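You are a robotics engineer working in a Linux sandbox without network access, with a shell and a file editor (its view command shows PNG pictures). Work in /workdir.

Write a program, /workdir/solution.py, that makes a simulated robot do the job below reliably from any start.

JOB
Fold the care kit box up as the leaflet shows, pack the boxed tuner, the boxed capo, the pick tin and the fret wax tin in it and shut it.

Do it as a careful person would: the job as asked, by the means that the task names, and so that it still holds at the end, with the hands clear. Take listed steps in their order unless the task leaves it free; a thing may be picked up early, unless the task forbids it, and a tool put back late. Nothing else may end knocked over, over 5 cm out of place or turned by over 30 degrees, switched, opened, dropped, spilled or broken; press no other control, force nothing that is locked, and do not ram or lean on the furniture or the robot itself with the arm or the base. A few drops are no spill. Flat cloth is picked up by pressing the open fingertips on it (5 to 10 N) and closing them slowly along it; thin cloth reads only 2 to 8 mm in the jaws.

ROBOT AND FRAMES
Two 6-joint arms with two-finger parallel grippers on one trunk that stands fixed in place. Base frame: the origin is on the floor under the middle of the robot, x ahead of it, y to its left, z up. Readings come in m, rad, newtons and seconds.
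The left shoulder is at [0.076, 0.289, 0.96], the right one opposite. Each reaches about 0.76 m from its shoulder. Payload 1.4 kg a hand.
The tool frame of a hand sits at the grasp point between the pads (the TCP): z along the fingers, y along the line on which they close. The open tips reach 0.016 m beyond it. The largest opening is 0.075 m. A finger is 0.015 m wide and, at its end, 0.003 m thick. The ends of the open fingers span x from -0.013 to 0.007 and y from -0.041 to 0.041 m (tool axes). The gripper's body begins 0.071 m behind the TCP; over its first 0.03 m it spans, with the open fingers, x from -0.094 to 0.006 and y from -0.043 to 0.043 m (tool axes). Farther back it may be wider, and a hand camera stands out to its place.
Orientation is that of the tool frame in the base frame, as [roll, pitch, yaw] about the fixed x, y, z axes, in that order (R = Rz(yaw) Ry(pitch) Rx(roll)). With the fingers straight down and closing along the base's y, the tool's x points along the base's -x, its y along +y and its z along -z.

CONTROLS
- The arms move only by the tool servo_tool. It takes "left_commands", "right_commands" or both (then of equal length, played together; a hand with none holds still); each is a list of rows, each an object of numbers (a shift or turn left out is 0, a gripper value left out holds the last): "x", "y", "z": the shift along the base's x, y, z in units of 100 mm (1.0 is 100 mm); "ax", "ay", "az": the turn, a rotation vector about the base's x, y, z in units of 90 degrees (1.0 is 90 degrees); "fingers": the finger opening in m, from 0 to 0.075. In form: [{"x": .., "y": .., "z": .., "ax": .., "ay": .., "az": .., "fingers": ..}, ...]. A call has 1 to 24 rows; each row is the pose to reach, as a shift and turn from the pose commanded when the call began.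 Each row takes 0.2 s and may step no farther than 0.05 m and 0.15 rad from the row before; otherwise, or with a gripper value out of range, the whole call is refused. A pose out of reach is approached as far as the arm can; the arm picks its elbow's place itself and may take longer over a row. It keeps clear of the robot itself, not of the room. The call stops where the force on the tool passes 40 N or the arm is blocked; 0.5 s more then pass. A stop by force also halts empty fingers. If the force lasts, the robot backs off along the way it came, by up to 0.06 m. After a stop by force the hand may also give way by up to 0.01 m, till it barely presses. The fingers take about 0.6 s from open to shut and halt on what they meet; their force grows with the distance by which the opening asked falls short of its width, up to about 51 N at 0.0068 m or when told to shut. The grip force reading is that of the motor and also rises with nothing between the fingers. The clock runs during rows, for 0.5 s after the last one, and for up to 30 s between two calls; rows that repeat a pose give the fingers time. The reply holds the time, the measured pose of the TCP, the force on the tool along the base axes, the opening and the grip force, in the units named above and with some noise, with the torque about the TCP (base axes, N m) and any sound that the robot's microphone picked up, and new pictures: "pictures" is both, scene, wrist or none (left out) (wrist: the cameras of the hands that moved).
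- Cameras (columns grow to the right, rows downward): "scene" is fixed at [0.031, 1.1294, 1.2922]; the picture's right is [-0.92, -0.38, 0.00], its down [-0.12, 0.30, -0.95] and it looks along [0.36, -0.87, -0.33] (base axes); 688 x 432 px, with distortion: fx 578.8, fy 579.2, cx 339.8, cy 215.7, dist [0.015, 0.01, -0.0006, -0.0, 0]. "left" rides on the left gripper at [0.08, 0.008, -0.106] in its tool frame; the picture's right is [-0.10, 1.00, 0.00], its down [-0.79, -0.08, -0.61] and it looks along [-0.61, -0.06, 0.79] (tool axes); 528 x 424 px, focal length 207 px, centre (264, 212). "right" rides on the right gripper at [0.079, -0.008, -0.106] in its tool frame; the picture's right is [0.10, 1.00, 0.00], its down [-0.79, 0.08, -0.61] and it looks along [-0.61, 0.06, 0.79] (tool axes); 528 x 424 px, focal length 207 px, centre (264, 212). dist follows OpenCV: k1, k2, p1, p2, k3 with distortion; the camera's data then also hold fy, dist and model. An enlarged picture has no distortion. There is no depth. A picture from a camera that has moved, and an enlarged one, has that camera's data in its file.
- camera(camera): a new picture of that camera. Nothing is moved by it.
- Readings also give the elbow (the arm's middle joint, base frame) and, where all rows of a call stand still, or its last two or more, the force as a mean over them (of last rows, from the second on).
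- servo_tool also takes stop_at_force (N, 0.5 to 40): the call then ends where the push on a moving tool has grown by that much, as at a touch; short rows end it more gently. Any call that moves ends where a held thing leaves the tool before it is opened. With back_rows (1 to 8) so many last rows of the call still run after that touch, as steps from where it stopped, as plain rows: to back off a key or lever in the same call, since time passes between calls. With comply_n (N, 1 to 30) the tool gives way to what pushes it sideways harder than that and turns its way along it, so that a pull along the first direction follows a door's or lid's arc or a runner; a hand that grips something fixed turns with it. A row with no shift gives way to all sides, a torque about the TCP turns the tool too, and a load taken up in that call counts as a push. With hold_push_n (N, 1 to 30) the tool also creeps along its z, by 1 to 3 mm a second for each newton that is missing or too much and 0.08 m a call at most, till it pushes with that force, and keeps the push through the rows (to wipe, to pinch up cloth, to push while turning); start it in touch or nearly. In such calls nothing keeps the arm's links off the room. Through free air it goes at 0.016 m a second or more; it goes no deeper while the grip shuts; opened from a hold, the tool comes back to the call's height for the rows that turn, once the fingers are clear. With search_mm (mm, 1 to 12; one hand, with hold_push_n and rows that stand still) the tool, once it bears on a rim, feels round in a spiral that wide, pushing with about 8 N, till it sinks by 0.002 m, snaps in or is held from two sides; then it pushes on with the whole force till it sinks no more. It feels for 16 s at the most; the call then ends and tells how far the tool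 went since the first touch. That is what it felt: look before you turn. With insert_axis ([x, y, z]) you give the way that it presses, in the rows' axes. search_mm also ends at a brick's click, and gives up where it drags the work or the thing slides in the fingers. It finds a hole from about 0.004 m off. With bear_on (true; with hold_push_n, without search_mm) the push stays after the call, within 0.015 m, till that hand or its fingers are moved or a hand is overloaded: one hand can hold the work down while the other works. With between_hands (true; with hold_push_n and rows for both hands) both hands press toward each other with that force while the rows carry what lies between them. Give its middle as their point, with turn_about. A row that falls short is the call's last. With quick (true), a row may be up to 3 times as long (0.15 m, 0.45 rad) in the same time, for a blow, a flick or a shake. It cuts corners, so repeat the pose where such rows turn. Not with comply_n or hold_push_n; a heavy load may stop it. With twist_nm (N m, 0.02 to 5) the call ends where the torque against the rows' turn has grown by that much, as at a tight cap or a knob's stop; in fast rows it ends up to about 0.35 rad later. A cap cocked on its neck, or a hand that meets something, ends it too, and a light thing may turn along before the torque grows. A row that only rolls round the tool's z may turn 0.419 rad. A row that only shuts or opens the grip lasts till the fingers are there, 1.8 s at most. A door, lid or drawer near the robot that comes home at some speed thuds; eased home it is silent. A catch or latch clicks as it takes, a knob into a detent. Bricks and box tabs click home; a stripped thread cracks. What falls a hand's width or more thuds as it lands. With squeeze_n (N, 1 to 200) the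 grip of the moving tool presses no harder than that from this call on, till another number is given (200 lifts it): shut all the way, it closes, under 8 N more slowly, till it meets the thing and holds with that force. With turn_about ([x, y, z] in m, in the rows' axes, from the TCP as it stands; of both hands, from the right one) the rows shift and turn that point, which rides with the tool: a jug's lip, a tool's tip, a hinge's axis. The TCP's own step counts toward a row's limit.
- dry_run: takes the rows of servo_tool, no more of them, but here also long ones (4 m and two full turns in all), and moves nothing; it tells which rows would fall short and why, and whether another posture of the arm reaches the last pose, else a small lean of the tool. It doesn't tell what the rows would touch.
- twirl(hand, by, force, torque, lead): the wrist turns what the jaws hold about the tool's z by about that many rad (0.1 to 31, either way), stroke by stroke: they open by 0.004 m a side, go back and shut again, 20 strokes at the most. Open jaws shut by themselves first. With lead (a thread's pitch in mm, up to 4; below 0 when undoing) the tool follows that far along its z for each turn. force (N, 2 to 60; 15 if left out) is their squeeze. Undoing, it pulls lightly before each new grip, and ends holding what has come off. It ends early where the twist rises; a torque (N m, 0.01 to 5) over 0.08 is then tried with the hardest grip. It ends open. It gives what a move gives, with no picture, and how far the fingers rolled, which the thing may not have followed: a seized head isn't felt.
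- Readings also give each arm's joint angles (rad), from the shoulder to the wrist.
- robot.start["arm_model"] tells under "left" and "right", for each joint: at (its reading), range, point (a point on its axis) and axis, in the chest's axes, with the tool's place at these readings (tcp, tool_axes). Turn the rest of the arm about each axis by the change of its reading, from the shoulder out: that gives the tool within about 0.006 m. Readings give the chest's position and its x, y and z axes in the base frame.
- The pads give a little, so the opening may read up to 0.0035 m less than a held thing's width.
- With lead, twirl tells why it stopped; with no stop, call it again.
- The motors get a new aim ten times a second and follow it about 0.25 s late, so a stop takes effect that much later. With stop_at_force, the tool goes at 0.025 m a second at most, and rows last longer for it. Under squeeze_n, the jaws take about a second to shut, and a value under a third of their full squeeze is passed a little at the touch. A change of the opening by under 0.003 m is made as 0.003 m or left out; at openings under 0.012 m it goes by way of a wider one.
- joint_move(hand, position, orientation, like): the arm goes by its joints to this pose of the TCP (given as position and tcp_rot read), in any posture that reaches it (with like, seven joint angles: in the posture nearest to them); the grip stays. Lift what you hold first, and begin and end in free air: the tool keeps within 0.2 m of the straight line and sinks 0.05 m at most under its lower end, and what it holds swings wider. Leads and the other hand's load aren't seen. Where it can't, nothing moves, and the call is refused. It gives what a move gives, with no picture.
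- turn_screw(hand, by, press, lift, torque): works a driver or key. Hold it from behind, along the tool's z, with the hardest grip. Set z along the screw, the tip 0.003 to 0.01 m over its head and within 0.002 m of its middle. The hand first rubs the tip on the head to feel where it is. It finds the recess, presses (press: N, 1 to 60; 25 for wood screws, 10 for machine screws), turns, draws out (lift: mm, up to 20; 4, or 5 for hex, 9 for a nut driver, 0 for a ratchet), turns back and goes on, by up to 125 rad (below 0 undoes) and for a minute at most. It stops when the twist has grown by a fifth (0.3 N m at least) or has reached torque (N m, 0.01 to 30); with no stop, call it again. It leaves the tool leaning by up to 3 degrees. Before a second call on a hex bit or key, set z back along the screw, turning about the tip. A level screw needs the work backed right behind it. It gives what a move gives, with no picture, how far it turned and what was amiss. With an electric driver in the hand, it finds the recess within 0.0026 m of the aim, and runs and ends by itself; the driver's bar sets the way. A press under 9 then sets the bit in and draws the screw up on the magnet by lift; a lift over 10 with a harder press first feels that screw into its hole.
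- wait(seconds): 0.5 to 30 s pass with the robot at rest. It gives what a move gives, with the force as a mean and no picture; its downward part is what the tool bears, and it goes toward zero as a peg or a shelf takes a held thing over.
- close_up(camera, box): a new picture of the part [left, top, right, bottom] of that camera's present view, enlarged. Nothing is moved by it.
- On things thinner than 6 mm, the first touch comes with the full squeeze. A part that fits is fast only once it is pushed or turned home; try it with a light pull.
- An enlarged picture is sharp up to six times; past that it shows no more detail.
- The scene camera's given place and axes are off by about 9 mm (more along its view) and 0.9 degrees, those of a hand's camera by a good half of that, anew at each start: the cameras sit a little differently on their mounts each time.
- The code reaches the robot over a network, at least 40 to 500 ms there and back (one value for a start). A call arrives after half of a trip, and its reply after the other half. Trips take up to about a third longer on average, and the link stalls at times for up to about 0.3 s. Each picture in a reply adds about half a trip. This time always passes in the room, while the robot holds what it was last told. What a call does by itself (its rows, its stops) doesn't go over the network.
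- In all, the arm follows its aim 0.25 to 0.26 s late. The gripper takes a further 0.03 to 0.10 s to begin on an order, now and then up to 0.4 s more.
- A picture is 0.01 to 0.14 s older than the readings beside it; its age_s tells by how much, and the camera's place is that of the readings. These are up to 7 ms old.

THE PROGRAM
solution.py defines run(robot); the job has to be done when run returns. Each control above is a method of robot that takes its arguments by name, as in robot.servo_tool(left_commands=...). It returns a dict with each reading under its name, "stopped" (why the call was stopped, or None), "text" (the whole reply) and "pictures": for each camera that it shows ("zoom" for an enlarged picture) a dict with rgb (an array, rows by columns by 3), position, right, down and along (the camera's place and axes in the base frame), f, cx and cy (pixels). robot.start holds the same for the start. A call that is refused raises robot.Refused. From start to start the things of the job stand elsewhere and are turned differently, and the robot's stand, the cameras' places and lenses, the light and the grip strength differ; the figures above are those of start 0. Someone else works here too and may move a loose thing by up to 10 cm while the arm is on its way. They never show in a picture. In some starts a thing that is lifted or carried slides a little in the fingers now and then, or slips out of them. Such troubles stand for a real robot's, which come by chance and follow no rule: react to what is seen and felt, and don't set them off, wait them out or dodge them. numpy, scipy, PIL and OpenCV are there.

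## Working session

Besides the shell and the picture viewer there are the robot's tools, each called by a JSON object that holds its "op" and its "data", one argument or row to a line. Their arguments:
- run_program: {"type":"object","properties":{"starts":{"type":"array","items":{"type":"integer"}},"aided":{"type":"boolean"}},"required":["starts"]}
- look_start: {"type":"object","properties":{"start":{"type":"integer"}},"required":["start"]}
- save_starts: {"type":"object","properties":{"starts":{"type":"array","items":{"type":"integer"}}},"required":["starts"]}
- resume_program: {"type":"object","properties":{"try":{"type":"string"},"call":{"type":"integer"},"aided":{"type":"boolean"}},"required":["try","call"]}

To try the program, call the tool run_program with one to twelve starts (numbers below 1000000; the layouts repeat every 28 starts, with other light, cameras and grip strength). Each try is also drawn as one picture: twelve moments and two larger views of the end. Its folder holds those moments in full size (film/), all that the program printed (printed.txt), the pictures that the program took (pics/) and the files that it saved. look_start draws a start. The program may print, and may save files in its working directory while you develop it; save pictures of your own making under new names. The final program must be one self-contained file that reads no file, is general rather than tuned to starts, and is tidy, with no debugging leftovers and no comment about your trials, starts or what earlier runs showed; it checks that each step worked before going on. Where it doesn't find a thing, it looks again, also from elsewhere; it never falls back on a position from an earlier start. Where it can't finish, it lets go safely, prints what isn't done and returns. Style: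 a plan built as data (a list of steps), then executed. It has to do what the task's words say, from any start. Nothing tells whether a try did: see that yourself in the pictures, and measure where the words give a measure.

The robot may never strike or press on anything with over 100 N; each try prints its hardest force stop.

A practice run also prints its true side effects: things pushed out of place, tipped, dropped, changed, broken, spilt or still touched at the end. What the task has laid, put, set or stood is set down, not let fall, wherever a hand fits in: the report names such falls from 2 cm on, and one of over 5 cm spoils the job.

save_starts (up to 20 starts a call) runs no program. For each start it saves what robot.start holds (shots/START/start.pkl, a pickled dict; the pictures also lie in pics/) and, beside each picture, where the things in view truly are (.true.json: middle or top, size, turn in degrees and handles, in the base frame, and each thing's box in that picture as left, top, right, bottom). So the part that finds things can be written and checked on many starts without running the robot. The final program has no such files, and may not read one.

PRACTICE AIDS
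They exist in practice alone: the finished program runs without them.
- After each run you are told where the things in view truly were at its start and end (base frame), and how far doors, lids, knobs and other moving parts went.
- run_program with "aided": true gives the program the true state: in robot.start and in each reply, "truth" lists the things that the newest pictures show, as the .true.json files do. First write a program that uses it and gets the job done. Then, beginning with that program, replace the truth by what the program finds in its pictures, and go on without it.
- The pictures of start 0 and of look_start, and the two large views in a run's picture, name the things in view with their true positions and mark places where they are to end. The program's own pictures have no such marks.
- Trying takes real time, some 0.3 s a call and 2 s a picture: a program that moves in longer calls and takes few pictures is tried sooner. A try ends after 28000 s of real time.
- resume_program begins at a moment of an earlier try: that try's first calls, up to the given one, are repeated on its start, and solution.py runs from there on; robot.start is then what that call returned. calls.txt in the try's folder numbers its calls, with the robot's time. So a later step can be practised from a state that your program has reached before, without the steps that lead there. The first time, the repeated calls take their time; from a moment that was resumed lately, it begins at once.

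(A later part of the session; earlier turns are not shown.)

```bash
cd /workdir; cat src/f_fold.py
```

```text
Flap=namedtuple('Flap','width inner crease alongs spots top rest')
SIDE_ALONGS=[('left',35),('right',-35)]
WING_ALONGS=[('right',-215),('left',-200)]
FLAPS={'N':Flap(0.048,0.021,0.147,SIDE_ALONGS,[('base',x,y) for x in(45,25,0) for y in(-50,50)],133,78),
       'F':Flap(0.048,0.021,0.147,SIDE_ALONGS,[('base',x,y) for x in(-55,-30,0) for y in(-50,50)],133,78),
       'I':Flap(0.0454,0.015,0.16,[('left',-22),('left',22)],[],0,0),
       'NW':Flap(0.04,0.025,0.13,WING_ALONGS,[('L',30,-140),('L',0,-140),('B',0,-115)],156,93),
       'FW':Flap(0.04,0.025,0.13,WING_ALONGS,[('L',-30,-140),('L',0,-140),('B',0,-115)],156,93),
       'LF':Flap(0.04,0.025,0.155,[('right',-10),('right',15)],[('L',0,-150),('L',0,-135)],106,63)}
DWELL=8
STARTED=17
Work=namedtuple('Work','cost hand goals how')
def cheapest(job,works):
    """The cheapest of the ways to work that its hand can reach."""
    for work in sorted(works,key=lambda w:w.cost):
        if job.reaches(work.hand,*work.goals): return work
    raise OutOfReach('it is out of reach')
def holds(job,h,spots,shapes):
    """Ways for a fingertip to press on one of the spots while the card takes these shapes: cost, goal and the arm's balls."""
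    s=SIDE[h]; found=[]
    for rank,(name,x,y) in enumerate(spots):
        R,t=job.frames()[name]; point=t+R@vec(x/1000,y/1000,HALF)
        for yaw,lean_x,lean_y in corners((-90,-45,0,45,90),(-20,0,15),(0,15,30,42)):
            goal=tip_goal(point,job.axes(-s*yaw,lean_x,s*lean_y)); balls,margin=arm_balls(h,goal)
            if job.slack(balls,margin)>0 and job.reaches(h,goal.raised(0.05)):
                room=min(card_gap(balls[balls[:,2]>point[2]+0.008],frames) for frames in shapes)
                if room>0.004: found.append((rank*4+np.hypot(lean_x,lean_y)/3-min(room,0.012)*1000,goal,balls))
    return sorted(found,key=lambda hold:hold[0])
def paired(job,works,spots,shapes):
    """The cheapest of the ways to work, with a hold for the other hand that keeps clear of it."""
    options={}; pairs=[]
    for work in sorted(works,key=lambda w:w.cost):
        h=work.hand
        if pairs and work.cost>min(pair[0] for pair in pairs)+12: break
        if not job.reaches(h,*work.goals): continue
        if h not in options: options[h]=holds(job,OTHER[h],spots,shapes)
        swept=np.concatenate([arm_balls(h,goal)[0] for goal in work.goals])
        pairs+=itertools.islice(((work.cost+cost,work,hold) for cost,hold,balls in options[h] if ball_gap(swept,balls)>0.033),1)
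    if not pairs: raise OutOfReach('the two hands cannot reach it together')
    return min(pairs,key=lambda pair:pair[0])[1:]
def press(rig,h,goal,wanted):
    """Touches down on a goal and presses till the readings tell the wanted force; gives the push that this takes."""
    push=wanted/2; rig.move(**{h:[goal.raised(-0.005),goal.but(force=-Z*push)]},step=0.008)
    for _ in range(2):
        if rig.force(h)<wanted-2: push+=(wanted-rig.force(h))*0.75; rig.move(**{h:goal.but(force=-Z*push)},step=0.008)
    return push
def bear_down(job,h,hold,wanted=27):
    job.travel(h,hold.raised(0.008)); press(job.rig,h,hold,wanted)
def approach(job,h,goal):
    """Takes a hand to a goal above the box, and makes sure from there that the box has stayed in its place."""
    job.park(OTHER[h]); job.travel(h,goal); job.rig.settle(h,look=True); job.confirm(h)
def stances(job,name,alongs):
    """Ways to stand with the jaws across a flap: cost, hand, place along the crease, the hand's axes and the outer finger."""
    for rank,(h,along) in enumerate(alongs):
        swing=job.swing(name,along)
        for finger in(1,-1):
            across=unit(swing.out*[1,1,0])*finger; upright=np.array([np.cross(across,-Z),across,-Z]).T
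            for lean in(0,12,-12,22,-22,32,-32):
                R=turn(swing.out,lean)@upright
                yield rank*2+abs(lean)+np.linalg.norm(rotvec(R@DOWN))*3,h,along,R,finger
def station(job,name):
    """The box's place for work on its near side ('out', wholly on the board) or on its far side ('home', in reach)."""
    board=job.board; x,y,_=board.local(vec(0.402,0.03,0)); y=np.clip(y,-0.06,0.18); x=np.clip(x,-0.115,0.015)
    if name=='out': x=max(x,-0.018)
    return vec(*(board.t+board.R@vec(x,y,0))[:2],board.yaw)
def push_along(job,moved):
    """Slides the blank under a fingertip of each hand; moved tells where a goal on it is to go."""
    rig=job.rig; paths={}
    def wedging(h,goal):
        """How much harder the fingertip bears down for each newton with which it pushes along the way."""
        down,along=(torques(h,inverse(h,goal.p,goal.R)[0],way,goal.at)/np.sqrt(STIFF) for way in(Z,unit(moved(goal).p-goal.p)))
        return abs(down@along)/(down@down)
    for h,spots in(('right',[('L',0,-200),('L',0,-170),('L',0,-140)]),('left',[('base',0,y) for y in(25,0,-25)])):
        others=[arm_balls(OTHER[h],path[1])[0] for path in paths.values()]
        works=[Work(cost+12*wedging(h,goal),h,[moved(goal),moved(goal).raised(0.06)],goal) for cost,goal,balls in holds(job,h,spots,[job.frames()]) if all(ball_gap(balls,other)>0.035 for other in others)]
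        a=cheapest(job,works).how; b=moved(a); b=b.shifted(X*0.006*np.tanh((b.p-a.p)[0]/0.005)); pull=(b.p-a.p)*min(3.5/np.linalg.norm(b.p-a.p),350)
        paths[h]=[a.raised(0.008),a.raised(-0.005),a.but(force=-Z*9),a.but(force=pull-Z*9),b.but(force=pull-Z*9)]
    approach(job,'left',paths['left'][0].raised(0.07)); job.travel('right',paths['right'][0]); job.travel('left',paths['left'][0])
    rig.move(**{h:path[1:] for h,path in paths.items()},step=0.01,hold=0)
    rig.follow(limit=32,loose=Z,**{h:path[-1] for h,path in paths.items()})
    rig.move(**{h:[Goal(*rig.pose(h),0).raised(height) for height in(0.004,0.06)] for h in paths},step=0.02)
def drag(job,moved):
    """Takes the box by its locked front wall and draws it along; moved tells where a goal on it is to go."""
    rig=job.rig; grips=[(cost,h,tip_goal(job.at(along,72,32),R,0.036)) for cost,h,along,R,_ in stances(job,'W',[('left',0),('right',0)])]
    works=[Work(cost,h,[grip.raised(0.06),grip,moved(grip),moved(grip).raised(0.06)],None) for cost,h,grip in grips if card_gap(arm_balls(h,grip)[0],job.frames())>0.003]
    _,h,(above,grip,end,clear),_=cheapest(job,works)
    approach(job,h,above); rig.move(**{h:grip},step=0.02,hold=0); rig.move(**{h:grip.but(opening=0.0)},squeeze=12,hold=5)
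    rig.move(**{h:end.raised(0.002).but(opening=0.0)},step=0.015); rig.settle(h); rig.move(**{h:[end]*4+[clear]},step=0.02,squeeze=200)
def keep_station(job,name):
    """Brings the box to a station unless it lies there already, or no hand can get at it."""
    for _ in range(3):
        x,y,yaw=target=station(job,name); twist=turn(Z,yaw-job.place[2])
        if np.all(np.abs(job.place-target)<(0.012,0.022,5.5)): return
        try: (drag if job.angles['W']>78 else push_along)(job,lambda goal:goal.but(p=vec(x,y,job.t[2])+twist@(goal.p-job.t),R=twist@goal.R))
        except OutOfReach: return
        job.put_box(*target); job.inspect()
def rock(job,name):
    """Lifts a low flap: one finger bears on the card, the other grips the flap's edge, and the hand rocks."""
    rig=job.rig; width,inner=FLAPS[name][:2]; rest=max(0,job.angles[name]); span=inner+width*cos(rest); wide=min(OPEN,span+0.009)
    def stand(along,R,finger,tilt,opening,push=0):
        swing=job.swing(name,along)
        return tip_goal(swing.origin-swing.out*inner+Z*HALF,turn(swing.axis,tilt)@R,opening,-finger,-Z*push)
    def clear(h,goal):
        balls=arm_balls(h,goal)[0]
        return card_gap(balls[balls[:,2]>BOARD_Z+0.03],job.frames())>-0.009
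    works=[Work(cost-top*1.5,h,[stand(*how,-2.5,wide).raised(0.06),stand(*how,-2.5,wide),stand(*how,top,span-0.01)],(how,top))
           for cost,h,*how in stances(job,name,FLAPS[name].alongs) for top in vec(27,30,34)+5*(name=='I')]
    _,h,goals,(how,top)=cheapest(job,[work for work in works if all(clear(work.hand,goal) for goal in work.goals)])
    approach(job,h,goals[0]); approach(job,h,stand(*how,-2.5,wide).raised(0.01+width*sin(rest))); both=finger_end(how[1],0.025,-how[2])
    job.expect((name,),{name:rest/2+20}); rig.move(**{h:stand(*how,-2.5,wide).raised(0.004)}); rig.settle(h); push=press(rig,h,stand(*how,-2.5,wide).but(at=both),29)
    rig.move(**{h:stand(*how,-2.5,span,push).but(at=both,opening=span-0.012)},squeeze=22,hold=3)
    for tilt in np.linspace(0,top,6)[1:]:
        rise=(width*sin(rest+3)+inner*sin(tilt))/width; gap=inner*cos(tilt)+width*np.sqrt(max(0,1-rise**2))-0.003
        push-=max(0,rig.force(h)-31)*0.75; rig.move(**{h:stand(*how,tilt,gap,push).but(opening=gap-0.009)},hold=8*(tilt==top))
    free=stand(*how,top,OPEN,push*0.7)
    rig.move(**{h:[free,free,free.raised(0.003),stand(*how,0,OPEN).raised(0.06)]},squeeze=200)
    job.inspect()
def pry(job,name):
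    """Starts a flat flap on its crease, so that a finger can get at its edge."""
    if job.angles[name]<STARTED: rock(job,name)
    return job.angles[name]>=STARTED
def fold_over(job,name):
    """Pushes a started flap over its crease while the other hand holds the card down."""
    rig=job.rig; width,_,crease,alongs,spots,top,wanted=FLAPS[name]; rest=job.angles[name]
    if rest>wanted-9: return True
    if rest<STARTED-4: return pry(job,name) and fold_over(job,name)
    def route(along,R,finger):
        swing=job.swing(name,along); R=turn(swing.axis,-7)@R; radius=width-0.012
        def on_edge(a):
            force=swing.way(a)*(0.019*crease*(a-rest/2)/width+0.3)-swing.ray(a)*np.interp(a,(35,60),(7,0))
            return tip_goal(swing.back(a,width)-Z*min(0.012,width*sin(rest)-0.002),R,0.06,finger,force)
        def on_face(a): return tip_goal(swing.back(a,radius),R,0.06,finger,swing.way(a)*(0.013*crease*a/radius)+swing.ray(a)*np.interp(a,(100,150),(0,3.5)))
        beside=on_edge(rest).eased().shifted(swing.out*0.012)
        return [beside.raised(0.035),beside]+[on_edge(a) for a in np.linspace(rest,85,8)]+[on_face(a) for a in np.linspace(95,top,6)]
    works=[Work(cost,h,[path[0].raised(0.03),path[1],path[9],path[-1]],how) for cost,h,*how in stances(job,name,alongs) for path in[route(*how)]]
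    (_,h,goals,how),hold=paired(job,works,spots,[job.frames(**{name:a}) for a in(rest,90,top)])
    approach(job,h,goals[1].raised(0.045)); path=route(*how); bear_down(job,OTHER[h],hold); rig.move(**{h:path[0]},hold=0); rig.settle(h)
    job.expect((name,),{name:wanted}); rig.move(**{h:path[1:10]},step=0.008,hold=0)
    if all(rig.follow(within=0.005,**{h:goal}) for goal in path[10:]): rig.wait(DWELL)
    rig.move(**{h:[goal.eased() for goal in path[:-8:-1]]+[path[-7].raised(0.04)]})
    job.park(OTHER[h]); job.inspect()
    if job.angles[name]<30: rock(job,name)
    return job.angles[name]>wanted-9
class Contact:
    """A spot on the card that a fingertip pushes one way with some force, and the card's shape at that moment."""
    def __init__(self,point,way,push,frames): self.point,self.way,self.push,self.frames=point,way,push,frames
    def leading(self,R,opening,finger,up=0.0):
        """The spot of the finger, so far above its end, that goes first; finger 0 stands for the closed pair."""
        u=np.tanh(5*self.way@R); back,thick=0.011+0.77*up,0.003+0.21*up
        return vec((0.005-back)/2+u[0]*(0.005+back)/2,finger*(opening+thick)/2+u[1]*thick*(1-abs(finger)/2),TIP-up)
    def goal(self,R,opening,finger):
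        at=self.leading(R,opening,finger)
        return Goal(self.point-R@at,R,opening,self.way*self.push,at)
    def usable(self,job,h,name,R,opening,finger):
        """Whether the fingertip, and nothing else of the arm, would touch the card."""
        if (self.leading(R,opening,finger)-self.leading(R,opening,finger,0.03))@(self.way@R)<-0.0015: return False
        balls,margin=arm_balls(h,self.goal(R,opening,finger)); n=len(FINGER)
        idle=np.delete(balls,np.arange(n*(finger<0),n*(1+(finger<=0))),0)
        return job.slack(balls,margin)>0 and card_gap(balls,self.frames,[name])>0.003 and card_gap(idle,{name:self.frames[name]})>0.005
def search_axes(h,usable,stages):
    """The cost and the hand's axes at each stage of a stroke, with the least leaning and turning; None if there are none."""
    grid=corners(np.arange(-135,136,22.5),(-30,-20,-10,0,10,20),SIDE[h]*vec(-10,0,10,20,30,40))
    axes=np.array([hand_axes(*g) for g in grid]); lean=np.hypot(grid[:,1],grid[:,2])/2/stages
    turns=np.degrees(np.arccos(np.clip((np.einsum('aij,bij->ab',axes,axes)-1)/2,-1,1)))
    queue=sorted((cost,(i,)) for i,cost in enumerate(lean)); seen=set()
    while queue:
        cost,route=heapq.heappop(queue); k,i=len(route)-1,route[-1]
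        if (k,i) in seen: continue
        seen.add((k,i))
        if not usable(k,axes[i]): continue
        if k==stages-1: return cost,axes[list(route)]
        for j in np.flatnonzero(turns[i]<33):
            if (k+1,j) not in seen: heapq.heappush(queue,(cost+lean[j]+turns[i,j]**2/400,route+(j,)))
    return None
def fold_ear(job,name):
    """Sweeps an ear round with a fingertip while the other hand holds the card down."""
    rig=job.rig; side=name[0]; rest=job.angles[name]; sx,sy=np.sign(PANELS[name].outline[0,:2]); radius,top=0.042,135
    if rest>68: return True
    def contact(a,off=0.0):
        frames=job.frames(**{name:a,side:np.interp(a,(60,130),(88,78))}); swing=Swing(frames,name,sx*104)
        return Contact(swing.back(a,radius)-swing.way(a)*off,swing.way(a),0 if off else 0.001*(a-rest)/radius+0.5,frames)
    def beside(R,opening,finger): return contact(rest,0.012+0.046*cos(job.angles[side])).goal(R,0.06*abs(finger),finger)
    keys=np.linspace(rest,top,6); contacts=[contact(a) for a in keys]; works=[]
    for h,how in itertools.product(SIDE,((0,0),(0.034,1),(0.034,-1))):
        found=search_axes(h,lambda k,R:contacts[k].usable(job,h,name,R,*how) and (k or job.reaches(h,beside(R,*how))),len(keys))
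        if found:
            goals=[c.goal(R,*how) for c,R in zip(contacts,found[1])]
            works.append(Work((SIDE[h]!=sy)*10+found[0],h,[goals[0].raised(0.06),*goals],(found[1],*how)))
    spots=[('L',-20,-170),('L',-20,-240)] if sy>0 else [('W',-20,105),('L',-20,-250),('LF',-20,-290)]
    (_,h,_,(axes,*how)),hold=paired(job,works,spots,[job.frames(**{name:a}) for a in(rest,90,top)])
    between=Slerp(keys,Rotation.from_matrix(axes))
    def goal(a,off=0.0): return contact(a,off).goal(between(a).as_matrix(),*how)
    approach(job,h,beside(axes[0],*how).raised(0.05)); bear_down(job,OTHER[h],hold)
    stroke=[beside(axes[0],*how),goal(rest,0.012)]+[goal(a) for a in np.linspace(rest,top,16)]
    job.expect((side,name),{name:82,side:70}); rig.move(**{h:stroke},step=0.012,hold=0); rig.wait(DWELL)
    back=[goal(a,0.006) for a in np.linspace(top,max(rest,top/2),5)]; rig.move(**{h:back+[back[-1].raised(0.07)]})
    job.park(OTHER[h]); job.inspect()
    return job.angles[name]>68
def set_upright(job,name):
    """Closes the jaws over a side wall, which stands it up straight."""
    rig=job.rig
    if job.angles[name]>76: return True
    def stand(along,R,opening,out=0.0):
        swing=job.swing(name,along)
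        return tip_goal(swing.origin+swing.out*out+Z*0.012,turn(swing.axis,3)@R,opening)
    works=[Work(cost,h,[stand(*how,0.05,0.01).raised(0.06),stand(*how,0.05)],how) for cost,h,*how,_ in stances(job,name,[('left',15),('right',-15)])]
    _,h,goals,how=cheapest(job,[work for work in works if card_gap(arm_balls(work.hand,work.goals[1])[0],job.frames(),[name])>0.003])
    approach(job,h,goals[0]); job.expect((name,),{name:79})
    rig.move(**{h:stand(*how,0.05,0.01)},step=0.02,hold=0); rig.move(**{h:[stand(*how,0.03)]+[stand(*how,0.004)]*2},squeeze=22,hold=3); rig.wait(DWELL)
    rig.move(**{h:[stand(*how,0.04)]*3+[stand(*how,0.04).raised(0.08)]},squeeze=200)
    job.inspect()
    return job.angles[name]>69
CURL=[(0,12,12,5,36),(0,18,18,4,28),(2,22,30,4,22),(4,23,44,4,20)]
RISE=[(6,23,58,4,20),(22,23,56,4,19),(40,22,54,3,15),(58,22,52,3,10),(72,22,55,3,6),(74,23,68,4,3),(76,23,84,5,0)]
TUCK=[(82,12,97,5,-6),(87,12,99,5,-10),(90,12,104,5,-12),(91,12,117,5,-14),(91,12,120,5,-20,-25),(91,12,120,5,-25,-48),
      *((91,12,120,5,-28,-68,0.013*k) for k in range(6)),(91,12,122,5,-28,-58,0.065),(91,12,129,5,-28,-60,0.065)]
LOCK=[(79,56,-61,3.7,4),(79,54,-62,3.7,7),(79,54,-65,3,12),(78,54,-69,2,16),(77,53,-73,1,19),(76,52,-77,0,22),(74,50,-81,0,25),(73,49,-85,0,29),(72,48,-88,0,34),(72,48,-88,0,39),(72,48,-88,0,44)]
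def roll_front(job):
    """Rolls the front wall up and over the ears with one finger; the other finger then presses its tabs home."""
    rig=job.rig; h='left'; ahead=job.R[:,1]; now=[job.angles[name] for name in'WTI']; sides={name:job.angles[name] for name in('F','N','FF','NF')}
    if now[0]>78: return True
    def on_inner(wall,top,inner,push,lean,yaw=0,opening=0.0):
        """The leading finger on the inner wall's back at these angles."""
        swing=job.swing('I',-20,W=wall,T=top,I=inner); slope=wall+top+inner
        inset=0.012+np.interp(now[2],(18,42),(0.001,0.011))*np.interp(wall,(40,74),(now[0]<8,0))
        point=swing.back(inner,0.0454)-swing.ray(inner+max(0,72-slope))*inset; point[2]=max(point[2],BOARD_Z+0.007)
        R=turn(Z,yaw)@job.axes(0,0,lean); at=vec(0.005,-opening/2-0.003*(slope<190),TIP)
        return Goal(point-R@at,R,opening,swing.way(inner+max(0,55-slope))*push,at)
    def on_top(y,z,yaw,out,down):
        """The other finger on the wall's top."""
        R=turn(Z,yaw)@job.axes(0,0,-28); at=vec(-0.003,0.0325,TIP)
        return Goal(job.at(37,y,z)-R@at,R,0.065,ahead*out-Z*down,at)
    def further(wall,top,inner,*more):
        """A goal of the stroke, bent on where the creases have set already, but not down into the ears."""
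        wall=max(wall,now[0]); spring=12+(wall-now[0])/2 if now[0]>8 else min(47,top+inner-24)
        return on_inner(wall,top,max(inner,min(now[1]+now[2]+spring,np.interp(wall,(58,72,90),(172,186,215))-wall)-top),*more)
    def strokes():
        curl=[on_inner(0,0,0,0,40).shifted(ahead*d) for d in(0.014,-0.008)]+[further(*key) for key in CURL]
        if now[0]>8: curl=[on_inner(*now,0,15).shifted(-job.swing('I',0).way(now[2])*d) for d in(0.02,0)]
        return curl,[further(*key) for key in RISE if key[0]>now[0]-20],[further(*key) for key in TUCK]
    curl,rise,tuck=strokes()
    hold=paired(job,[Work(0,h,[curl[0].raised(0.05),curl[0],*rise],None)],[('base',x,y) for y in(-20,-35,-50) for x in(0,20,-20)],[job.frames()])[1]
    later=paired(job,[Work(0,h,[*tuck,on_top(*LOCK[-1])],None)],[('L',-20,-170),('L',-20,-240)],[job.frames()])[1]
    approach(job,h,curl[0].raised(0.05)); curl,rise,tuck=strokes(); bear_down(job,'right',hold)
    sprung=[dict(zip('WTI',angles),**sides) for angles in((52,30,80),(46,1,72),(20,30,80),(20,5,45),now)]
    job.expect(('W','I'),*sprung,LOCKED); rig.move(left=curl,step=0.01,hold=0); rising=all(rig.follow(left=goal) for goal in rise)
    rig.move(right=hold.backed(0.09)); bear_down(job,'right',later,20); rig.heard=''
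    if rising and all(rig.follow(left=goal,limit=27) for goal in tuck):
        for key in LOCK:
            if not rig.follow(left=on_top(*key),limit=36,loose=Z) or rig.heard.count('click')>1 or rig.tip(h,1)[2]<job.t[2]+0.041: break
        rig.wait(2); rig.move(left=[goal.raised(0.004) for goal in tuck[:-3:-1]],step=0.008,hold=0)
    rig.move(left=rig.goal[h].raised(0.07),step=0.02)
    if 'click' in rig.heard: job.expect(('W','I'),LOCKED,*sprung)
    job.park('right'); job.inspect()
    return job.angles['W']>78
def start_back(job):
    """Pinches a wing lightly and lifts the lid by it, which breaks the back wall's crease."""
    rig=job.rig; h='right'; top=55; rest=job.angles['B']
    if rest>14: return True
    def pinch(name,finger,lean,back,opening=0.0):
        R,t=job.frames(B=back)[name]; outward=PANELS[name].outward; point=t+R@(outward*0.11+vec(0,-0.232,0))
        across=R[:,2]*finger*outward[0]; fingers=turn(job.R[:,0],-lean-back*0.55)@-Z; fingers=unit(fingers-across*(fingers@across))
        return Goal(point-fingers*0.004,np.array([np.cross(across,fingers),across,fingers]).T,opening)
    works=[Work(abs(how[2]+10)+(how[0]=='FW')*3,h,[pinch(*how,rest,0.03).backed(0.05),pinch(*how,rest,0.03),pinch(*how,top,0.03)],how) for how in itertools.product(('NW','FW'),(1,-1),(-10,-20,0))]
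    works=[work for work in works if all(card_gap(arm_balls(h,goal)[0],job.frames(B=a),[work.how[0]])>0.003 for goal,a in zip(work.goals[1:],(rest,top)))]
    (_,_,goals,how),hold=paired(job,works,[('base',0,-10),('base',0,20)],[job.frames()])
    approach(job,h,goals[0]); bear_down(job,'left',hold,15); job.expect(('B',),{'B':20})
    rig.move(right=pinch(*how,rest,0.03),step=0.02); rig.move(right=pinch(*how,rest),squeeze=8,hold=6)
    rig.move(right=[pinch(*how,a) for a in np.linspace(rest,top,8)],step=0.02); rig.wait(DWELL)
    rig.move(right=[pinch(*how,a) for a in np.linspace(top,top*0.45,4)],step=0.02); free=pinch(*how,top*0.45,0.03)
    rig.move(right=[free]*4+[free.backed(0.06)],squeeze=200)
    job.park('left'); job.inspect()
    return job.angles['B']>14
def behind_lid(job,back,lid,push,radius=0.143):
    """The goal at which the right hand's closed fingers push the lid's outer face."""
    slope=back+lid; swing=job.swing('L',0,B=back,L=lid); lean=np.interp(slope,(25,60,90),(42,32,22))
    point=swing.back(lid,radius)-swing.ray(lid+max(0,100-lean-slope))*0.016; R=job.axes(0,0,-lean); at=vec(-0.003,0.003*(slope<170),TIP)
    return Goal(point-R@at,R,0.0,swing.way(lid)*push,at)
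def raise_back(job):
    """Pushes the lid up from behind till the back wall stands, and lets it spring back half way."""
    rig=job.rig; back,lid=job.angles['B'],job.angles['L']
    if back>36: return True
    hold=paired(job,[Work(0,'right',[behind_lid(job,a,lid,0) for a in(back,60,90)],None)],[('base',0,-10),('base',0,20),('base',0,40)],[job.frames(B=a) for a in(back,92)])[1]
    approach(job,'right',behind_lid(job,back-8,lid,0).backed(0.045).raised(0.05)); bear_down(job,'left',hold,15); job.expect(('B',),{'B':45})
    start=behind_lid(job,back-8,lid,0); path=[behind_lid(job,a,lid+8,1.5) for a in np.linspace(back,90,8)]
    rig.move(right=[start.backed(0.045),start]+path,step=0.02); rig.follow(right=path[-1]); rig.wait(DWELL)
    away=[behind_lid(job,a,lid,0) for a in np.linspace(90,42,5)]; rig.move(right=away+[away[-1].backed(0.06)],step=0.02)
    job.park('right','left'); job.inspect()
    return job.angles['B']>36
SHUT={'B':88,'L':93,'LF':87}
def shut(job):
    """Lowers the lid, bends its flap in behind the front wall and presses it home; a finger keeps the box from sliding."""
    rig=job.rig; back,lid,rest=(job.angles[name] for name in('B','L','LF')); ahead=job.R[:,1]
    def is_shut(): return job.angles['B']>82 and job.angles['B']+job.angles['L']>174
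    if is_shut(): return True
    def stop(s,height,push=0.0,gap=0.0):
        R=job.axes(0,0,38*s); at=vec(-0.003,-s*0.003,TIP)
        return Goal(job.at(0,s*(78+gap),height)-R@at,R,0.0,-s*ahead*push,at)
    def astride(lid,lean,opening,down,push=0.0):
        R=job.axes(0,0,lean); at=vec(-0.003,-opening/2,TIP)
        return Goal(job.swing('L',0,B=90).back(lid,0.121)-R@at,R,opening,-Z*down-ahead*push,at)
    def cage(lid,flap):
        span=job.swing('L',0,B=90).back(lid,0.121)-job.swing('LF',0,B=90,L=lid).back(flap,0.024)
        return astride(lid,np.degrees(np.arcsin(unit(span)[2])),np.linalg.norm(span),1.5,max(0,flap-rest)*0.1)
    approach(job,'left',stop(1,60,gap=25)); rig.move(left=[stop(1,22,gap=15),stop(1,22,gap=2)],step=0.02)
    keys=[(a,lid+4,1.5,0.143) for a in np.linspace(back,70,3) if lid<10]+[(80,12,2,0.12),(90,15,2,0.11),(90,30,2,0.1),(90,45,2,0.09),(90,58,2,0.085),(90,66,2,0.085)]
    start=behind_lid(job,back-8,lid,0,0.143 if lid<10 else 0.1); job.travel('right',start.backed(0.045).raised(0.05))
    sprung=[{'B':48,'L':30,'LF':rest},{'B':48,'L':54,'LF':65},{'B':81,'L':61,'LF':0},{'B':back,'L':lid,'LF':rest}]; job.expect(tuple(SHUT),*sprung,SHUT)
    rig.move(right=[start.backed(0.045),start]+[behind_lid(job,*k) for k in keys if k[0]+k[1]>back+lid],step=0.015)
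    rig.follow(left=stop(1,22,1,gap=2),right=behind_lid(job,90,69,2,0.085)); job.expect(('L',),{'B':89,'L':68},{})
    beside=astride(69,20,0.065,0).shifted(Z*0.02+ahead*0.055)
    rig.move(left=[stop(1,22,gap=15).backed(0.05),beside],step=0.02,hold=2,look=True); job.measure([rig.view('left')]); job.expect(tuple(SHUT),SHUT,*sprung)
    rig.move(left=[astride(69,20,0.065,0).shifted(Z*0.02+ahead*0.005),astride(68,20,0.065,1)],step=0.01)
    rig.move(right=[rig.goal['right'].backed(0.04),stop(-1,90,gap=30),stop(-1,38,gap=20),stop(-1,38,gap=3)],step=0.02); rig.follow(right=stop(-1,38,1))
    for key in((67,65),(66,80),(66,95),(66,108),(72,108),(78,104)):
        goal=cage(*key); rig.follow(left=goal,right=stop(-1,38,-goal.force@ahead))
    for key in((81,25),(85,8),(89,-8),(92,-10)): rig.follow(left=astride(*key,0.03,3),right=stop(-1,38,1))
    rig.wait(DWELL); rig.move(right=[stop(-1,38,gap=20),stop(-1,100,gap=30)],step=0.02)
    rig.move(left=[rig.goal['left'].raised(height) for height in(0.008,0.05)],step=0.01)
    job.park('right'); job.inspect()
    return is_shut()
```

```bash
cd /workdir; cat src/g_pack.py src/h_plan.py
```

```text
SLOTS={'boxed tuner':(-37,26),'boxed capo':(37,28),'pick tin':(-35,-34),'fret wax tin':(35,-34)}
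PAD=vec(-0.004,0,TIP-0.007)
Load=namedtuple('Load','hand solid good origin grasp')
Grip=namedtuple('Grip','cost hand goal width pitch across')
def grip_axes(yaw,lean,tilt=0):
    """The hand's axes with the jaws' line turned by yaw and tilted, and the wrist leaning about that line."""
    return turn(Z,yaw)@turn(X,tilt)@turn(Y,lean)@DOWN
def holding(job,h,point,R,opening):
    """The goal that has a point between the pads, drawn back as far as the fingers must be to stay off the ground."""
    goal=Goal(point-R@PAD,R,opening,at=PAD); balls=arm_balls(h,goal)[0][:2*len(FINGER)+len(PALM)]
    floor=job.board.level(balls[:,:3],0.004)+2*HALF*PANELS['base'].covers((balls[:,:3]-job.t)@job.R)
    return goal.backed(max(0,0.0025-np.min(balls[:,2]-balls[:,3]-floor))/-R[2,2])
def fits(job,h,goal,good,room=0.002):
    """Whether a hand can come down to a goal at a good, and go up again, without touching anything else."""
    frames=job.frames()
    for g in(goal,goal.raised(0.025),goal.raised(0.065)):
        balls,margin=arm_balls(h,g)
        if job.slack(balls,margin,good)<0 or card_gap(balls[balls[:,2]>BOARD_Z+0.009],frames)<room: return False
    return True
def grips(job,good,hands=SIDE):
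    """Ways to take a good: with its width between the jaws, how far the fingers pitch from its down, and which axis is across."""
    normal=good.R[:,2]*np.sign(good.R[2,2]+1e-9); lines=[]
    if not good.round: lines=[(good.R[:,k],k) for k in(0,1)]
    elif normal[2]>0.5: lines=[(unit(np.cross(normal,turn(Z,a)@X)),1) for a in range(0,180,15)]
    else: lines=[(unit(np.cross(normal,Z)),1)]
    for (line,k),sign in itertools.product(lines,(1,-1)):
        line=line*sign; slope=np.degrees(np.arcsin(line[2])); width=2*good.half[k]
        if abs(slope)>35: continue
        for h,lean,lack in itertools.product(hands,(0,-12,12,-24,24,-36,34),(0,-9,9,-18,18)):
            R=grip_axes(heading(line)-90,lean,slope+lack)
            if inverse(h,good.p-R@PAD+Z*0.065,R)[1]<0.12: continue
            pitch=np.degrees(np.arctan2(normal@R[:,0],-normal@R[:,2]))
            cost=abs(lean)/4+abs(slope)/2+lack**2/12+25*(width>0.055)+abs(inverse(h,good.p,R)[0][5])*2+abs(good.p[1]-0.3*SIDE[h])*30
            yield Grip(cost,h,Goal(good.p-R@PAD,R,OPEN),width,pitch,k)
def usable_grip(job,good,grip):
    """The grip with the widest opening that has room at the good; None if none has."""
    for spare in(0.026,0.012):
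        goal=holding(job,grip.hand,good.p,grip.goal.R,min(OPEN,grip.width+spare))
        if goal.gap(grip.goal)[0]<0.008 and fits(job,grip.hand,goal,good): return grip._replace(goal=goal)
    return None
def put_downs(job,good,grip,spot,yaws):
    """Ways to set a gripped good down flat at a spot, with the jaws' line at one of the yaws: cost and goal."""
    found=[]
    for yaw,lack in itertools.product(yaws,(0,-11,11,-22,22)):
        lean=(grip.pitch+90)%180-90+lack
        for lean in(lean,lean-180*np.sign(lean)):
            if -40<lean<36:
                R=grip_axes(yaw,lean); point=spot+Z*(good.half[2]+good.radius*sin(abs(lack)))
                found.append((abs(lean)/4+lack**2/6+abs(inverse(grip.hand,point,R)[0][5])*2,point,R))
    for cost,point,R in sorted(found,key=lambda f:f[0]):
        goal=Goal(point-R@(grip.goal.R.T@(good.p-grip.goal.p)),R,grip.width+0.008,at=PAD)
        if fits(job,grip.hand,goal,good): return cost,goal
    return None
def best_carry(job,good,places,hands=SIDE):
    """The cheapest grip and goal for taking a good to one of the places (cost, spot, axes of the spot or None)."""
    best=None
    for grip in sorted(grips(job,good,hands),key=lambda g:g.cost):
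        if best and grip.cost>best[0]-places[0][0]: break
        grip=usable_grip(job,good,grip)
        for price,spot,yaw in places if grip else():
            if best and grip.cost+price>best[0]: break
            yaws=range(0,360,30) if yaw is None or good.round else [yaw+90*(1-grip.across)+half for half in(0,180)]
            found=put_downs(job,good,grip,spot,yaws)
            if found and (not best or grip.cost+price+found[0]<best[0]): best=(grip.cost+price+found[0],grip,found[1],spot)
    return best
def carry(job,good,places):
    """Picks a good up and sets it down at one of the places."""
    rig=job.rig; hands=SIDE
    for _ in range(5):
        plan=best_carry(job,good,places(),hands) or best_carry(job,good,places())
        if not plan: raise Trouble(f'no hand can move the {good.name}')
        _,grip,down,spot=plan; h=grip.hand; hands=[h]; above=grip.goal.raised(0.055).but(opening=OPEN); before,points=good.p,good.points()
        if not job.spot(job.view_from(h,above),good,before): job.seek(good)
        elif cdist(points,good.points()).min(1).max()<0.012: break
    else: raise Trouble(f'the {good.name} does not stay in its place')
    same=min(grips(job,good,hands),key=lambda g:g.goal.gap(grip.goal)[1])
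    at=holding(job,h,good.p,grip.goal.R if good.round else same.goal.R,grip.goal.opening)
    rig.move(**{h:[at.raised(0.04),at.raised(0.008)]},step=0.02); rig.settle(h); rig.move(**{h:at},step=0.01,hold=0)
    closed=at.but(opening=0.0); rig.move(**{h:closed},squeeze=22,hold=4)
    def held(): return -0.007<rig.opening(h)-grip.width<0.005
    if not held():
        rig.move(**{h:[at,at,at.raised(0.06)]},squeeze=200)
        raise Trouble(f'the {good.name} is not between the fingers')
    job.load=Load(h,(good.points()-at.p)@at.R,good,good.p,at); good.p=None; rig.carrying=True; down=down.but(opening=0.0)
    try:
        job.travel(h,down.raised(0.06),look=True); before=job.t
        if not held(): raise Trouble(f'the {good.name} has slipped out of the fingers')
        if PANELS['base'].covers((spot-job.t)[None]@job.R)[0]: job.confirm(h); spot=spot+job.t-before; down=down.shifted(job.t-before)
        rig.move(**{h:down.raised(0.012)},step=0.02); rig.settle(h); rig.move(**{h:down},step=0.006,hold=2)
    except Trouble:
        if not held(): job.load=None; good.p=vec(*rig.pose(h)[0][:2],BOARD_Z+good.half[2])
        raise
    finally: rig.carrying=False
    job.load=None; good.p=spot+Z*good.half[2]; good.R=turn(Z,heading(down.R[:,1])-90*grip.across); free=down.but(opening=grip.width+0.008)
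    rig.move(**{h:[free]*4+[free.raised(0.065)]},step=0.015,squeeze=200,hold=0)
    view=job.view_from(h,free.raised(0.07).but(opening=OPEN))
    if not (job.trace(view,good) or job.spot(view,good,good.p)): job.seek(good)
def put_back(job):
    """Sets the held good down again where it was taken."""
    rig=job.rig; h,_,good,p,goal=job.load
    job.travel(h,goal.but(opening=0.0).raised(0.01)); rig.move(**{h:goal.but(opening=0.0)},step=0.006)
    job.load=None; good.p=p; rig.move(**{h:[goal]*4+[goal.raised(0.06)]},squeeze=200)
def work_gap(job,points):
    """How far points lie from the ground that the blank and the fingers take up at its present place and its stations."""
    ground=np.concatenate([corners((-0.15,0.15),(-0.35,0.235),[0])@turn(Z,yaw).T+(x,y,0) for x,y,yaw in(job.place,station(job,'out'),station(job,'home'))])
    bounds=ConvexHull(ground[:,:2]).equations
    return np.max(points[...,:2]@bounds[:,:2].T+bounds[:,2],-1)
def free_spots(job,good):
    """Level spots in easy reach and out of the way, the nearest first."""
    board=job.board; spots=corners(np.arange(0.28,0.52,0.02),np.arange(-0.6,0.61,0.015),[0]); beyond=board.beyond(spots); x,y,_=board.local(spots).T
    ok=((beyond<-good.radius-0.004)|(beyond>good.radius+0.02))&(np.abs(x)<0.14)&(np.abs(y)<0.5)&(work_gap(job,spots)>good.radius+0.008)
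    for other in job.lying(good): ok&=np.linalg.norm(spots[:,:2]-other.p[:2],axis=1)>good.radius+other.radius+0.03
    spots[:,2]=board.level(spots); costs=np.linalg.norm(spots-good.p,axis=1)*60+np.hypot(spots[:,0]-0.36,np.abs(spots[:,1])-0.33)*80
    order=[k for k in np.argsort(costs) if ok[k]]
    return [(costs[k],spots[k],None) for k in order[:24:3]]
def clear_way(job):
    """Sets aside the goods that lie where the blank and the fingers have to go."""
    def in_the_way(): return sorted((good for good in job.lying() if work_gap(job,good.points()).min()<0),key=lambda good:-work_gap(job,good.p))
    for good in in_the_way(): carry(job,good,lambda:free_spots(job,good))
    return not in_the_way()
def is_packed(job,good):
    if good.p is None or abs(good.R[2,2])<0.95: return False
    x,y,_=((good.points()-job.t)@job.R*1000).T; slot=job.at(*SLOTS[good.name])
    return np.abs(x).max()<78 and -69<y.min() and y.max()<59 and np.linalg.norm((good.p-slot)[:2])<0.013
def pack(job,name):
    """Puts a good in its place in the box, by way of a nearer spot where no one grip will do."""
    good=job.goods[name]
    if is_packed(job,good): return True
    def places(): return [(0,job.at(*SLOTS[name]),job.place[2])]+[(25+cost/4,spot,yaw) for cost,spot,yaw in free_spots(job,good)]
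    if good.p is None: job.seek(good)
    carry(job,good,places)
    return is_packed(job,good)
def check_packing(job):
    """Looks into the box for all four goods, and packs again any that is not in its place."""
    astray=list(job.goods.values()); tried=[]
    for _ in range(3):
        view=astray and job.glance(job.at(0,0,10),0.13,tried)
        if view: job.measure([view]); astray=[good for good in astray if not (good.p is not None and job.trace(view,good) and is_packed(job,good))]
    for good in astray: job.seek(good); pack(job,good.name)
    return all(is_packed(job,good) for good in job.goods.values())
Step=namedtuple('Step','what station action arguments tries')
PLAN=[Step('find the blank',None,find_blank,(),3),
      Step('find the goods',None,find_goods,(),3),
      Step('clear the way',None,clear_way,(),6),
      Step('start the inner wall','out',pry,('I',),7),
      Step('start the near side','out',pry,('N',),7),
      Step('fold the near side up','out',fold_over,('N',),4),
      Step('start the far side','home',pry,('F',),7),
      Step('fold the far side up','home',fold_over,('F',),4),
      Step('fold the far front ear in','home',fold_ear,('FF',),4),
      Step('fold the near front ear in','home',fold_ear,('NF',),4),
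      Step('fold the far back ear in','home',fold_ear,('FB',),4),
      Step('fold the near back ear in','home',fold_ear,('NB',),4),
      Step('stand the far side up','home',set_upright,('F',),3),
      Step('stand the near side up','home',set_upright,('N',),3),
      Step('roll the front wall over','home',roll_front,(),6),
      Step('start the near wing','out',pry,('NW',),7),
      Step('fold the near wing up','out',fold_over,('NW',),4),
      Step('start the far wing','home',pry,('FW',),7),
      Step('fold the far wing up','home',fold_over,('FW',),4),
      Step('start the lid flap','home',pry,('LF',),7),
      Step('fold the lid flap up','home',fold_over,('LF',),4),
      Step('start the back wall','home',start_back,(),4),
      Step('raise the back wall','home',raise_back,(),4),
      *(Step(f'pack the {name}','home',pack,(name,),7) for name in SLOTS),
      Step('check the packing','home',check_packing,(),4),
      Step('shut the lid','home',shut,(),5)]
def let_go(job):
    """Sets down what is held, takes the load off the card, and draws both hands back."""
    rig=job.rig
    if job.load: put_back(job)
    for h in SIDE:
        here=Goal(*rig.pose(h),min(OPEN,rig.opening(h)+0.01)); away=here.backed(0.02).raised(np.clip(0.86-here.p[2],0,0.06))
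        if here.p[2]<0.95 and inverse(h,away.p,away.R)[1]>0.03: rig.move(**{h:[here,here,here.backed(0.02),away]},step=0.015,squeeze=200)
    job.park(*SIDE)
def carry_out(job,step):
    """Tries a step till its check passes; after a trouble the hands let go and the box is looked at anew."""
    troubled=False
    for _ in range(step.tries):
        try:
            if troubled:
                let_go(job)
                if job.board: job.inspect()
            troubled=False
            if step.station: keep_station(job,step.station)
            if step.action(job,*step.arguments): return True
        except (Trouble,job.rig.robot.Refused) as trouble:
            print(f'{step.what}: {trouble}'); troubled=True
    return False
def run(robot):
    job=Job(robot); left=list(itertools.dropwhile(lambda step:carry_out(job,step),PLAN))
    try: let_go(job)
    except (Trouble,robot.Refused) as trouble: print(f'the hands are not clear: {trouble}')
    print('Not done: '+', '.join(step.what for step in left) if left else 'The box is folded, packed and shut.')
```

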